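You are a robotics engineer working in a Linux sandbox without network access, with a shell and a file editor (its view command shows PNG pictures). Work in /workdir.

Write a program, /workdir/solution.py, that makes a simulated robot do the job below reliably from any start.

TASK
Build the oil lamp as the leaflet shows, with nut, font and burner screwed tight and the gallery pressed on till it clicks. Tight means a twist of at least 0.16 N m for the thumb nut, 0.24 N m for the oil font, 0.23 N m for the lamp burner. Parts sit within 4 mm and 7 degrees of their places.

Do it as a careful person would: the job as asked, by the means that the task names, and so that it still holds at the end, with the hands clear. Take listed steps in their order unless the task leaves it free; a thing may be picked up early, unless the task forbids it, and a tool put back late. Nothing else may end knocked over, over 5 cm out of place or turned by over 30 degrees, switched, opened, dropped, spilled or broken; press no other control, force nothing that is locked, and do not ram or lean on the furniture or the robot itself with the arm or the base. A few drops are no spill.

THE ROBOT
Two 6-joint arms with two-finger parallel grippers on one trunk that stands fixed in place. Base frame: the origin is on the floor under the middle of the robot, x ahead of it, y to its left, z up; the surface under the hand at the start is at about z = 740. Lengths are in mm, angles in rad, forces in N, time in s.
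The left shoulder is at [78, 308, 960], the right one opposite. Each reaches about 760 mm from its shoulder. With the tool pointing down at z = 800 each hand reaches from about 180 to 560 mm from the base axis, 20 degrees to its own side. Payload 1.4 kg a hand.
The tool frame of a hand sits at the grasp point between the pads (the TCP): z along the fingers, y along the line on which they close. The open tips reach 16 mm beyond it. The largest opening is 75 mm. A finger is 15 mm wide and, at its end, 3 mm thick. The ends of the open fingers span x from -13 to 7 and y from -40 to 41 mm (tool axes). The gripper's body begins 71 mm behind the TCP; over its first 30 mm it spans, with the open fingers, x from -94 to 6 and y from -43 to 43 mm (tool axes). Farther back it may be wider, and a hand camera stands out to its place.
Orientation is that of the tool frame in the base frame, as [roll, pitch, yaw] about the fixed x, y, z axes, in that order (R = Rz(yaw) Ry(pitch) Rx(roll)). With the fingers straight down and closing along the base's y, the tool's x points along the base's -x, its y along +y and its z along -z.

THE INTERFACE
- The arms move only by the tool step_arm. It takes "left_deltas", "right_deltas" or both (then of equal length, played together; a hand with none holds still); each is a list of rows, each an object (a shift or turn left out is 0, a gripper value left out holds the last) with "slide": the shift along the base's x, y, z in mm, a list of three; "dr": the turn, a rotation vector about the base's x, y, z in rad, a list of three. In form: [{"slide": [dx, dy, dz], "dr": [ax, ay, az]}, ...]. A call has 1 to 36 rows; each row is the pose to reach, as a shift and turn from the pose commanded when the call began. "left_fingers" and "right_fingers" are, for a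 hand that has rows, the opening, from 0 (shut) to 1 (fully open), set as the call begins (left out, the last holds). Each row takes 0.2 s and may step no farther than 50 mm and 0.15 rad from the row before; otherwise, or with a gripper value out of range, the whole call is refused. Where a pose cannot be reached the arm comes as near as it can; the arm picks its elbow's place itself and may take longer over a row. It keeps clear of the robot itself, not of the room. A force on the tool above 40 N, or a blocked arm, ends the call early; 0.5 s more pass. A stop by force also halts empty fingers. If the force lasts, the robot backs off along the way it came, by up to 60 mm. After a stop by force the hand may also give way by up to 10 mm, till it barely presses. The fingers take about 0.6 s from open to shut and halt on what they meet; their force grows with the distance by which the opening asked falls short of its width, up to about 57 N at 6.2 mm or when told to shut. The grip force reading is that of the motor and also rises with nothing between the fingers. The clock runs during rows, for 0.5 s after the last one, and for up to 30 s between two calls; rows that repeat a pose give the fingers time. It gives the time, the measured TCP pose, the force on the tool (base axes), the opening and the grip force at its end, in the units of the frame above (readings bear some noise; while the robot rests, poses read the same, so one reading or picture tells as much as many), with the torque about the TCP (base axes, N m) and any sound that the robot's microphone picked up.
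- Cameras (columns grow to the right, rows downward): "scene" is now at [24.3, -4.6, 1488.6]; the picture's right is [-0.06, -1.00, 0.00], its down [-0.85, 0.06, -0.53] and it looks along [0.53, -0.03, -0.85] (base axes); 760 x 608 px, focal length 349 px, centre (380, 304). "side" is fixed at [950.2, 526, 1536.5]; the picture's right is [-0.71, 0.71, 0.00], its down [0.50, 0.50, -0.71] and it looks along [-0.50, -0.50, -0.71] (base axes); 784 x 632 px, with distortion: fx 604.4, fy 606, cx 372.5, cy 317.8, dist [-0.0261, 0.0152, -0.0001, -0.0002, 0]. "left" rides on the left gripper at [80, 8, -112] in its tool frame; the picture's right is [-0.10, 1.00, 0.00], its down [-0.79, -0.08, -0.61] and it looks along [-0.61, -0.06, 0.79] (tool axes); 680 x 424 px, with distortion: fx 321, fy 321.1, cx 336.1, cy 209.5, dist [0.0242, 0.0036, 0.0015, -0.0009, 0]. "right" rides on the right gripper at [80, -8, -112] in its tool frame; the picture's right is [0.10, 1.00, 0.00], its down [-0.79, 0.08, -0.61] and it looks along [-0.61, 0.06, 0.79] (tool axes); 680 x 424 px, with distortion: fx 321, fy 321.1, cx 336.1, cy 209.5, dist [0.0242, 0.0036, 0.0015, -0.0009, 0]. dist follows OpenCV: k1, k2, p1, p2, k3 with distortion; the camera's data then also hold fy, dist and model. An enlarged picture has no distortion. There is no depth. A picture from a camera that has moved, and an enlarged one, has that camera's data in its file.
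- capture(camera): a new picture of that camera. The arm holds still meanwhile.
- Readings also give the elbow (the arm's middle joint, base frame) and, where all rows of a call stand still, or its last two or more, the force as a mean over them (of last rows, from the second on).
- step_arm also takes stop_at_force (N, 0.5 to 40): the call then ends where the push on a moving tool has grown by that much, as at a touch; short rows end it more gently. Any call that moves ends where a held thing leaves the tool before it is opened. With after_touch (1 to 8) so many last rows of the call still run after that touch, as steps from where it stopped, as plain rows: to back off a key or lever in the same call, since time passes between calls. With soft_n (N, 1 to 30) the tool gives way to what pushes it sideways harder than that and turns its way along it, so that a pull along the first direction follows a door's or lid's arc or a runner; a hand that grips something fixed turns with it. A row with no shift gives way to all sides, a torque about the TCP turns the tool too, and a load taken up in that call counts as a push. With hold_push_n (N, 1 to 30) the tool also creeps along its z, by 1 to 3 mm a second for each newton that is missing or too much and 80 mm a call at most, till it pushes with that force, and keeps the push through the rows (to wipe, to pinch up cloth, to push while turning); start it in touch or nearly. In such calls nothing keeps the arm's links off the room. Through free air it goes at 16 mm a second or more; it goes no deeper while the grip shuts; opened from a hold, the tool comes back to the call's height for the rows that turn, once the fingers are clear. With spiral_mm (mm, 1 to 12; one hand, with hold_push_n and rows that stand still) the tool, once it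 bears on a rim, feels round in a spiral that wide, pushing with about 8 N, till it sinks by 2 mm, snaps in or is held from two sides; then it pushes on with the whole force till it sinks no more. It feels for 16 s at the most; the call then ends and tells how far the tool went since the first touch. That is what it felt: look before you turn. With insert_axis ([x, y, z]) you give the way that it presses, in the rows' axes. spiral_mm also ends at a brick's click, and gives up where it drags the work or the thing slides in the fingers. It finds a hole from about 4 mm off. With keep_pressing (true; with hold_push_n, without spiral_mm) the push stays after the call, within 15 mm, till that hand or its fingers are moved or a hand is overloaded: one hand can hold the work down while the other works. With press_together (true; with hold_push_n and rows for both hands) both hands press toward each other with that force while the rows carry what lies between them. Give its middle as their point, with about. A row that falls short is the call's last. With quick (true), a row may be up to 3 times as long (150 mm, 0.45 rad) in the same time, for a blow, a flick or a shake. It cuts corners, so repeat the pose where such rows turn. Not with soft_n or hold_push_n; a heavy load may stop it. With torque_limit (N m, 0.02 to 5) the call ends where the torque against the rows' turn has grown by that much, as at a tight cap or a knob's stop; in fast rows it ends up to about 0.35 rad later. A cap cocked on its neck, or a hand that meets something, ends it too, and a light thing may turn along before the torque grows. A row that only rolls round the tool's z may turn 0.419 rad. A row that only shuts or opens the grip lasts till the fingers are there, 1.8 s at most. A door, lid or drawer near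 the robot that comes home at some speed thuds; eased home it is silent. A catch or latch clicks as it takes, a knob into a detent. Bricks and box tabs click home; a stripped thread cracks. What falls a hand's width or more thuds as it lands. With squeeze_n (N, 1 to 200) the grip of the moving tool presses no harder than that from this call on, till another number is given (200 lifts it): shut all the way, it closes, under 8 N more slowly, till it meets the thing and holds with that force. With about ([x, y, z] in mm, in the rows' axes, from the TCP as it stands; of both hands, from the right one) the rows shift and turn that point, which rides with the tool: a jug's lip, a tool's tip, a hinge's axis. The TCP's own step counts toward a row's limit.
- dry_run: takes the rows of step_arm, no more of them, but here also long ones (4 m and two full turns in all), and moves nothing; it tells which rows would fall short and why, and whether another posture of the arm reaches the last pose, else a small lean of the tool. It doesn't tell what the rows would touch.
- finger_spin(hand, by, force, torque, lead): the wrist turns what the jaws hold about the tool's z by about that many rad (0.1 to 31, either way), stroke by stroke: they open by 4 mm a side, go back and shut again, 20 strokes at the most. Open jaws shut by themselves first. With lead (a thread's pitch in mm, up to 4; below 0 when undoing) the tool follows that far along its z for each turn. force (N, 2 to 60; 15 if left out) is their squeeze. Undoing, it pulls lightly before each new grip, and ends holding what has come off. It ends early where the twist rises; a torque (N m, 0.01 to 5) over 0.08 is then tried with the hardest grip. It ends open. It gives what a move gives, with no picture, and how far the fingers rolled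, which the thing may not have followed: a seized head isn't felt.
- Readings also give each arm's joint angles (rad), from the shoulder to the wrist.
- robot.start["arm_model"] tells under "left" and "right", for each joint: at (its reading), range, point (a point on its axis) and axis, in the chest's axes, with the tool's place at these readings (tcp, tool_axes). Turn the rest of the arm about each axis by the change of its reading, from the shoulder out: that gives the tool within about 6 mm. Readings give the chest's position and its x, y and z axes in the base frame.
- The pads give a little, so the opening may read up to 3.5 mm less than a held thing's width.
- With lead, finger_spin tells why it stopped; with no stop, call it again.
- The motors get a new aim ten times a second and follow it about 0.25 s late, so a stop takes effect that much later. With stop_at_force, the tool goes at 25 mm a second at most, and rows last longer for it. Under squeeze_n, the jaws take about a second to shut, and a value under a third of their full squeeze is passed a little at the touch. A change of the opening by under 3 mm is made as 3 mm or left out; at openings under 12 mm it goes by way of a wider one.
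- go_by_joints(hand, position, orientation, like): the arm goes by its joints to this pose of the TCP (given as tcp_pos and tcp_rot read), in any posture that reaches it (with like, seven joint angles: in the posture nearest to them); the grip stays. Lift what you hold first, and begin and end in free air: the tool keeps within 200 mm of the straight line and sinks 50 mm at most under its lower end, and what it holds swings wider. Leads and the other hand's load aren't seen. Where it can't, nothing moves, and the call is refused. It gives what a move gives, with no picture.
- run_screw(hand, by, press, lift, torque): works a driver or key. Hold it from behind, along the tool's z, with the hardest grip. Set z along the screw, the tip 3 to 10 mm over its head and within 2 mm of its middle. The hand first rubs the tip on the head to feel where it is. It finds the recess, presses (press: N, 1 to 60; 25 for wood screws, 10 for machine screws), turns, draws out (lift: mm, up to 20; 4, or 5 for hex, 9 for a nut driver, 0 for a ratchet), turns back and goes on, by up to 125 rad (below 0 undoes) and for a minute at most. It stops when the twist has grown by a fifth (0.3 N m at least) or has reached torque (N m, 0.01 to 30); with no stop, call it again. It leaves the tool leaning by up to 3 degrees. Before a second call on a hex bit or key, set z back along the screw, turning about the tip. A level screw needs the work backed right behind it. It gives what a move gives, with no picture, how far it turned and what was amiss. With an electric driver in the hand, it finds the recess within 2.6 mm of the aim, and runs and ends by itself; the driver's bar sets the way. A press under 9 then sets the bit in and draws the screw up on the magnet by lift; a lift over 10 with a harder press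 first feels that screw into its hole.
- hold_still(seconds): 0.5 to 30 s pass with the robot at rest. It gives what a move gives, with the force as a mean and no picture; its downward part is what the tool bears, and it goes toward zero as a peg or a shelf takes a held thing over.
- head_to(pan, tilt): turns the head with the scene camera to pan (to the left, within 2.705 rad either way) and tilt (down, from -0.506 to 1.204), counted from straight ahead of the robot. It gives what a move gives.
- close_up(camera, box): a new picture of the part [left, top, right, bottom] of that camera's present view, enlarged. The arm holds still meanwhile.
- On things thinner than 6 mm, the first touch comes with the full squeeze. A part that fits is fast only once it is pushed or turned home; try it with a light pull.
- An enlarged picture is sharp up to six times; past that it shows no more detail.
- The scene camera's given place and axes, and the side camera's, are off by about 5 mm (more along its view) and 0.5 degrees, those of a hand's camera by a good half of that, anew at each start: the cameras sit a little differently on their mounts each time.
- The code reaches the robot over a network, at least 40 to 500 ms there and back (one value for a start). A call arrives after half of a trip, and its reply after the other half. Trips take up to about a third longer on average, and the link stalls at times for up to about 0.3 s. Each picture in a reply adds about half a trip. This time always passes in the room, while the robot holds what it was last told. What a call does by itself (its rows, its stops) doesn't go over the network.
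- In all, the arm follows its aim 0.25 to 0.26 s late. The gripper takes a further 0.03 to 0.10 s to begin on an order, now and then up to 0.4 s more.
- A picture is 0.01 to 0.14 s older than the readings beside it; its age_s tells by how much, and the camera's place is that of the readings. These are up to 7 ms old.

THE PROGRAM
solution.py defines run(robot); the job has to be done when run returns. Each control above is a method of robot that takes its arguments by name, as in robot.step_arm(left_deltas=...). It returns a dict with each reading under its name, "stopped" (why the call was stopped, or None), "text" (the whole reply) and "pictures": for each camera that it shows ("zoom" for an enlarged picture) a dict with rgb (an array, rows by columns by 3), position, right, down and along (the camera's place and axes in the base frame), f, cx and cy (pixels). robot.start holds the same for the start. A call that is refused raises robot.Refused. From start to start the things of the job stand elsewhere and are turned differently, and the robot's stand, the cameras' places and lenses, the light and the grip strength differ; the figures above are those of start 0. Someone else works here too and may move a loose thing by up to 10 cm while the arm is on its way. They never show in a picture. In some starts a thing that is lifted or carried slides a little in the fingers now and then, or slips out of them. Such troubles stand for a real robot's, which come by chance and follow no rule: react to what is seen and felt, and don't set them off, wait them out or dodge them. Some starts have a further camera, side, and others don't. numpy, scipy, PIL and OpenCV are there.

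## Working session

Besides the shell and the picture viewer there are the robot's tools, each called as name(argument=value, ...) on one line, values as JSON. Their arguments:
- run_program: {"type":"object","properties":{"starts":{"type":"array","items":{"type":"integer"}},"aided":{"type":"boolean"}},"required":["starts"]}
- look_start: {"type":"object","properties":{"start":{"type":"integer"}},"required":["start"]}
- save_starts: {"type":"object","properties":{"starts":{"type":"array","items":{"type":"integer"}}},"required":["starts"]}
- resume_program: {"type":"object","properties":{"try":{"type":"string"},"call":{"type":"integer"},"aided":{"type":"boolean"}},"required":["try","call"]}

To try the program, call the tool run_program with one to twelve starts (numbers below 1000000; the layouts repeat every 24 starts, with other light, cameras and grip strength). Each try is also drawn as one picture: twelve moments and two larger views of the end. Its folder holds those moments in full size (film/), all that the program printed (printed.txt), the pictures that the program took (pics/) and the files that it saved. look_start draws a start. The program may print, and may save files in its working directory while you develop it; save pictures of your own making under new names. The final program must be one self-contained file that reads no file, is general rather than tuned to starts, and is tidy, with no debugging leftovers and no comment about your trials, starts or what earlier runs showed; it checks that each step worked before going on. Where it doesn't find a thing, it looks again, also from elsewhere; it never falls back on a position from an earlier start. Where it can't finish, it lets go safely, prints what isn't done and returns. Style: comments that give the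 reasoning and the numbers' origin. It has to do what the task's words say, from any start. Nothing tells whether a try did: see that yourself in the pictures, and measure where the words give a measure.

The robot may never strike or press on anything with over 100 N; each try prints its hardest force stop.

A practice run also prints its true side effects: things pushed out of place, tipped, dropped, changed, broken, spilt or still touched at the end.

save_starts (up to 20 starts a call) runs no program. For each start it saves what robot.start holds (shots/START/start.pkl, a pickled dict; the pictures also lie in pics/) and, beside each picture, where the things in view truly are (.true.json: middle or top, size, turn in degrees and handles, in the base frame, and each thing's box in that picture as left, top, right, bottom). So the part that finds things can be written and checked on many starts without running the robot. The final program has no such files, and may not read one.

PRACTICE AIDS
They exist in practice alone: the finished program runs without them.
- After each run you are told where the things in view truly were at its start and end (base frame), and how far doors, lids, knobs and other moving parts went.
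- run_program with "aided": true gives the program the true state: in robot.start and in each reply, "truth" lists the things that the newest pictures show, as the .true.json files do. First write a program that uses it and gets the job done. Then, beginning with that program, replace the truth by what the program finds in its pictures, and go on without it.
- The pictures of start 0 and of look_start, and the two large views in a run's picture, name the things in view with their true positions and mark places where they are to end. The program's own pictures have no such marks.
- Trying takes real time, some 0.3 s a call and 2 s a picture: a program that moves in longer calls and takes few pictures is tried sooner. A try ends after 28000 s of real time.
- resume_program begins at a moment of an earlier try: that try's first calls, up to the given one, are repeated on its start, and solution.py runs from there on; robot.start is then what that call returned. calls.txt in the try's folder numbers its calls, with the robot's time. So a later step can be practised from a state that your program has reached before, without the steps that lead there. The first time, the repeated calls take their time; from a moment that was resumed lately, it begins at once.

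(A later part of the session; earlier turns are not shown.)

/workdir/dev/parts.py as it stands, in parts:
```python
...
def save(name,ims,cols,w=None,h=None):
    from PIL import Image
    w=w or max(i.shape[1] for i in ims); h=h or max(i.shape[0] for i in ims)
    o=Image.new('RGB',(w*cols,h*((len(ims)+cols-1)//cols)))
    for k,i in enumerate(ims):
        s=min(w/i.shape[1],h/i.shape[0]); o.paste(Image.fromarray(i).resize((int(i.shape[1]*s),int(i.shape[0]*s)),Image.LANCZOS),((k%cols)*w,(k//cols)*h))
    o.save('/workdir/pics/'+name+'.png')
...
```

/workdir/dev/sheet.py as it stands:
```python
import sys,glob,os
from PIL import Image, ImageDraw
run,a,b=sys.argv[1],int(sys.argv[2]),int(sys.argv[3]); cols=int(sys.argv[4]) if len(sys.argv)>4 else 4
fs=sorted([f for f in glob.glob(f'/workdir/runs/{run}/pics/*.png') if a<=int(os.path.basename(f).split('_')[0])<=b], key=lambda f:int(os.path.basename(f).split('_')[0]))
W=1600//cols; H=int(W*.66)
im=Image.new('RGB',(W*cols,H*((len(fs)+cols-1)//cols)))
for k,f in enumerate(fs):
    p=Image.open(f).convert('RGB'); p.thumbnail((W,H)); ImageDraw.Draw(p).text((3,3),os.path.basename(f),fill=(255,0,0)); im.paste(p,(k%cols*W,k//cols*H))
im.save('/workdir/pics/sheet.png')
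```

```bash
cd /workdir; for s in 153 147 161 160; do echo == $s; python3 - <<E
L=[l.split() for l in open('runs/045_start$s/calls.txt')]
out=[];run=0
for k,l in enumerate(L):
    if l[3]=='close_up': run+=1
    else:
        if run>=6: out.append((int(L[k-run][0]),L[k-run][1],run))
        run=0
print(out,len(L))
E
done; ls runs/045_start153/pics | grep png | sort -n | awk -F_ '$1>60 && $1<220' | tr '\n' ' '; echo; ls runs/045_start147/pics | grep png | sort -n | awk -F_ '$1>1240' | tr '\n' ' '
```

```text
== 153
[(7, '11.1', 8), (136, '237.3', 8), (159, '267.1', 8)] 1421
== 147
[(7, '11.6', 8), (76, '170.9', 8), (1224, '1795.7', 8), (1314, '1947.8', 8), (1329, '1974.0', 8)] 1383
== 161
[(7, '10.4', 8), (56, '131.1', 8), (778, '981.6', 8)] 1298
== 160
[(7, '11.5', 8), (159, '297.3', 8), (377, '584.0', 8)] 1417
067_zoom.png 069_left.png 070_zoom.png 079_left.png 081_left.png 084_zoom.png 089_zoom.png 091_left.png 092_zoom.png 099_left.png 103_right.png 105_zoom.png 110_zoom.png 112_right.png 113_zoom.png 120_right.png 124_left.png 127_zoom.png 135_zoom.png 137_left.png 138_zoom.png 145_left.png 147_left.png 151_zoom.png 161_zoom.png 162_zoom.png 163_zoom.png 164_zoom.png 165_zoom.png 166_zoom.png 167_zoom.png 168_zoom.png 169_scene.png 171_left.png 173_zoom.png 177_zoom.png 185_zoom.png 186_zoom.png 187_zoom.png 188_zoom.png 189_zoom.png 190_zoom.png 191_zoom.png 192_zoom.png 195_left.png 196_zoom.png 198_left.png 199_zoom.png 200_scene.png 202_left.png 204_zoom.png 208_zoom.png 210_scene.png 213_right.png 214_zoom.png 215_zoom.png 216_zoom.png 218_zoom.png 219_zoom.png 
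1243_zoom.png 1244_zoom.png 1250_zoom.png 1251_zoom.png 1252_scene.png 1255_left.png 1258_zoom.png 1271_zoom.png 1272_zoom.png 1273_zoom.png 1274_zoom.png 1275_zoom.png 1276_zoom.png 1277_zoom.png 1278_zoom.png 1280_left.png 1281_zoom.png 1283_left.png 1284_zoom.png 1285_scene.png 1287_left.png 1290_zoom.png 1295_zoom.png 1297_scene.png 1300_right.png 1301_zoom.png 1302_zoom.png 1303_zoom.png 1307_zoom.png 1308_zoom.png 1315_zoom.png 1316_zoom.png 1321_zoom.png 1322_zoom.png 1323_scene.png 1326_right.png 1328_zoom.png 1333_zoom.png 1335_scene.png 1338_left.png 1339_zoom.png 1340_zoom.png 1341_zoom.png 1346_zoom.png 1347_zoom.png 1361_zoom.png 1362_zoom.png 1363_zoom.png 1364_zoom.png 1365_zoom.png 1366_zoom.png 1367_zoom.png 1368_zoom.png 1370_right.png 1371_zoom.png 1373_right.png 1374_zoom.png 1376_zoom.png 1377_zoom.png 1378_zoom.png 1379_zoom.png 1380_zoom.png 1381_zoom.png 1382_zoom.png 1383_zoom.png 1384_scene.png 1386_right.png 1389_zoom.png 1394_zoom.png 1396_scene.png 1399_left.png 1400_zoom.png 1401_zoom.png 1402_zoom.png 1405_zoom.png 1406_zoom.png 1414_zoom.png 1415_zoom.png 1420_zoom.png 1421_zoom.png 1430_zoom.png 
```

```bash
cd /workdir; python3 dev/sheet.py 045_start153 161 200 7; cp pics/sheet.png pics/s153.png; python3 - <<'E'
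from PIL import Image, ImageDraw
import glob
ns=[1258,1272,1273,1281,1290,1295,1333,1338,1339,1340,1341,1346,1347,1362,1371,1374]
im=Image.new('RGB',(1600,4*260))
for k,n in enumerate(ns):
    f=glob.glob(f'/workdir/runs/045_start147/pics/{n}_*.png')[0]
    p=Image.open(f).convert('RGB'); p.thumbnail((400,260)); ImageDraw.Draw(p).text((3,3),f.split('/')[-1],fill=(255,0,0)); im.paste(p,(k%4*400,k//4*260))
im.save('/workdir/pics/s147.png')
E
```

```text
(no output)
```

View /workdir/pics/s153.png

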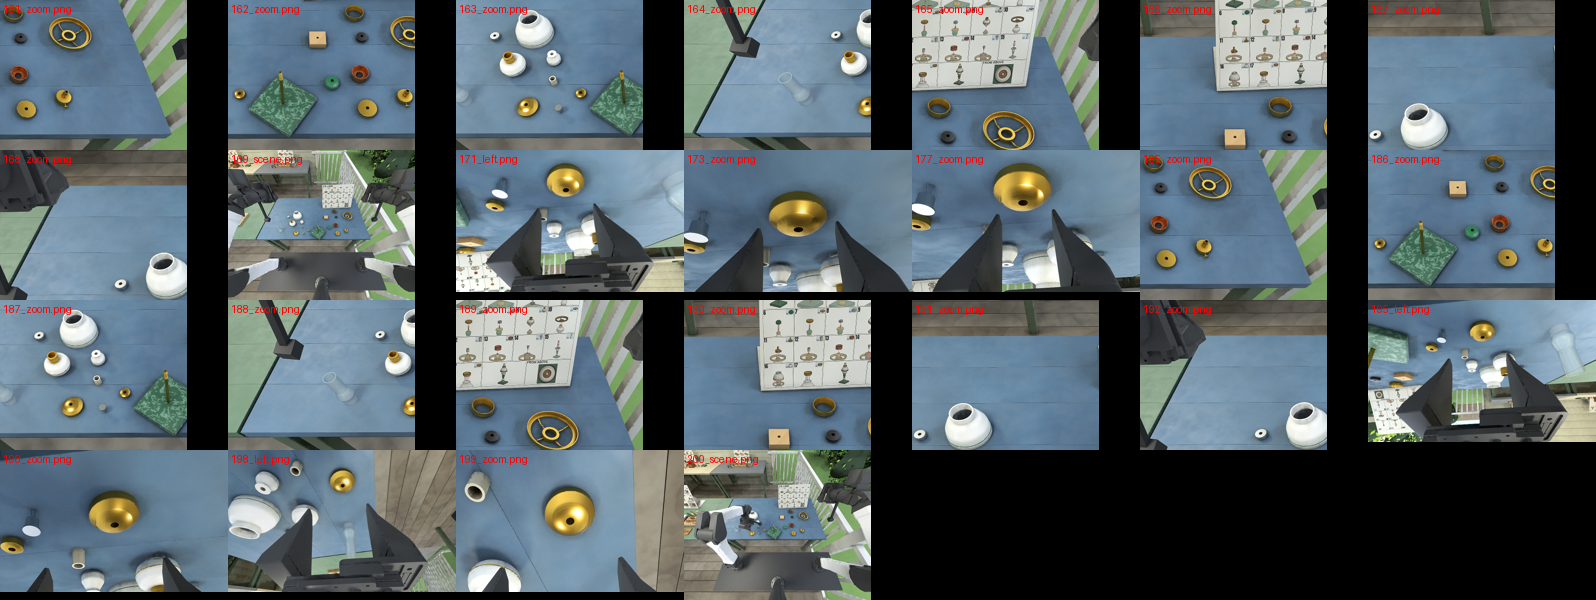

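View /workdir/pics/s147.png

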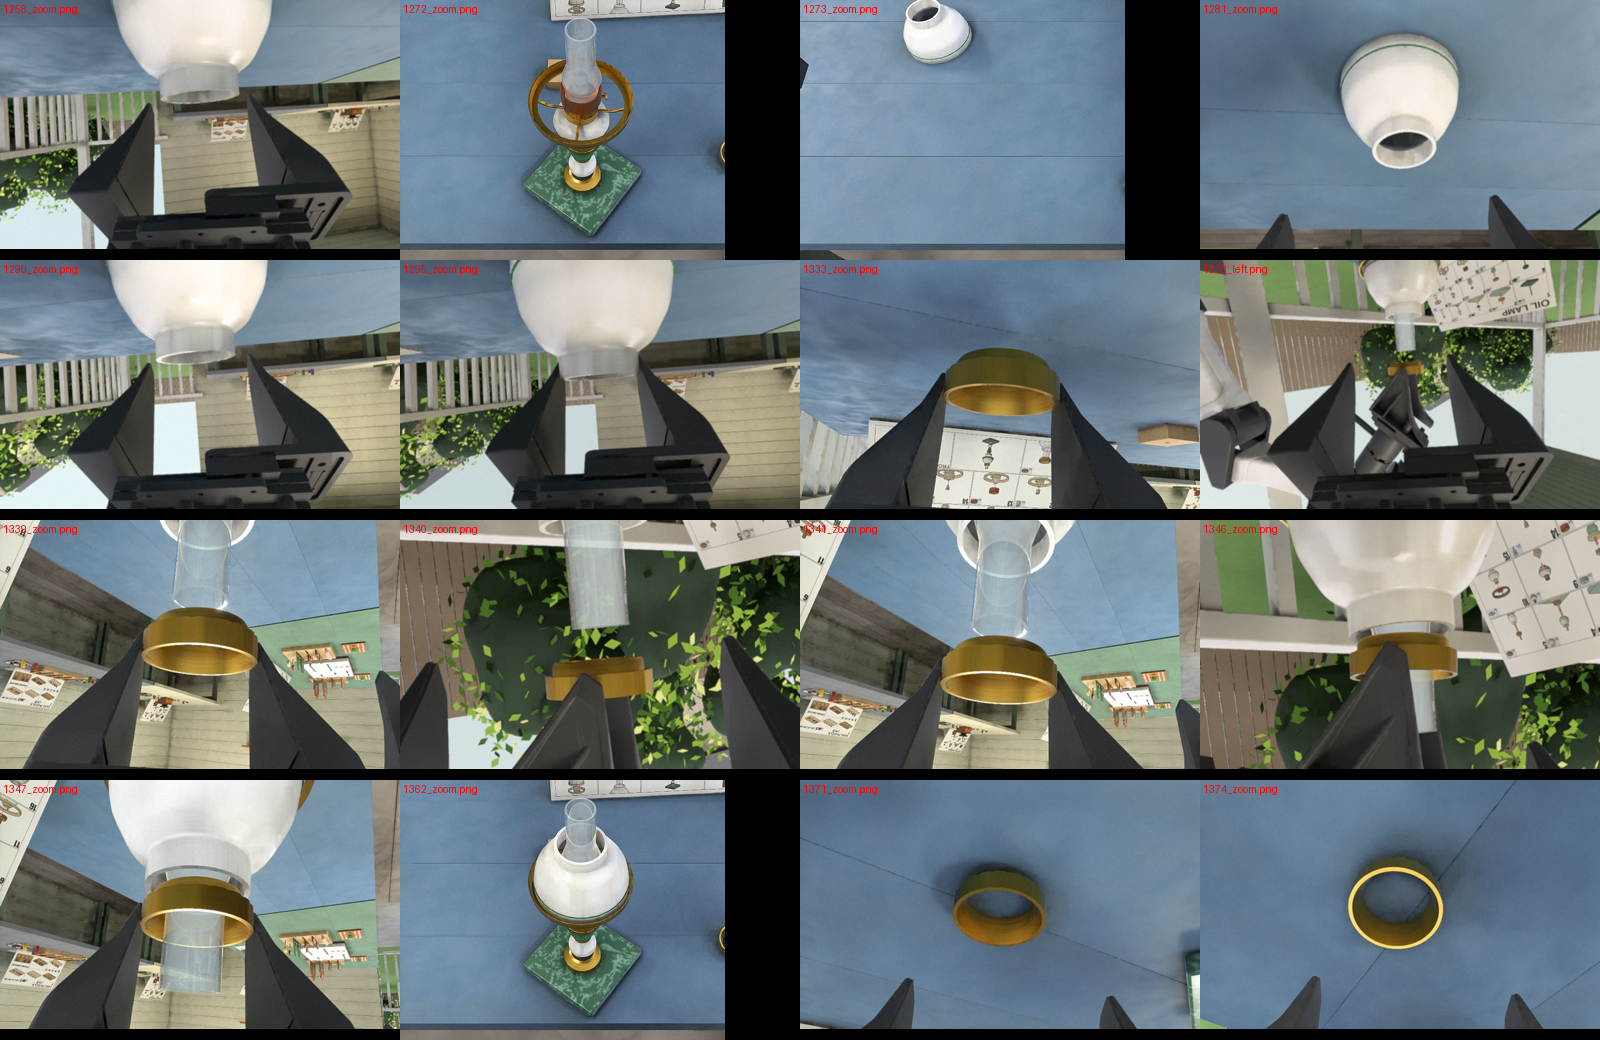

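```bash
cd /workdir; md5sum solution.py runs/04[45]_start*/solution.py | cut -c1-32 | sort | uniq -c; python3 -m py_compile solution.py && echo compiles; grep -n "^import\|^from" solution.py; grep -nE "open\(|pickle|imwrite|imread|np\.load|np\.save|truth|/workdir" solution.py; grep -niE "start [0-9]|trial|earlier run|debug|todo" solution.py; grep -n "print(" solution.py
```

```text
     15 032ca51b6d331af51e8045b054ea38e5
compiles
14:from collections import namedtuple
15:from functools import cached_property, partial
17:import cv2
18:import numpy as np
19:from scipy.sparse.csgraph import dijkstra
20:from scipy.spatial import ConvexHull
21:from scipy.spatial.distance import cdist
22:from scipy.spatial.transform import Rotation
2630:                print(f'Trouble: {trouble}.')
2642:                print(f'The {name} is on.')
2662:    print('Not done: ' + ', '.join(left) + '.' if left else 'The lamp is built.')
```

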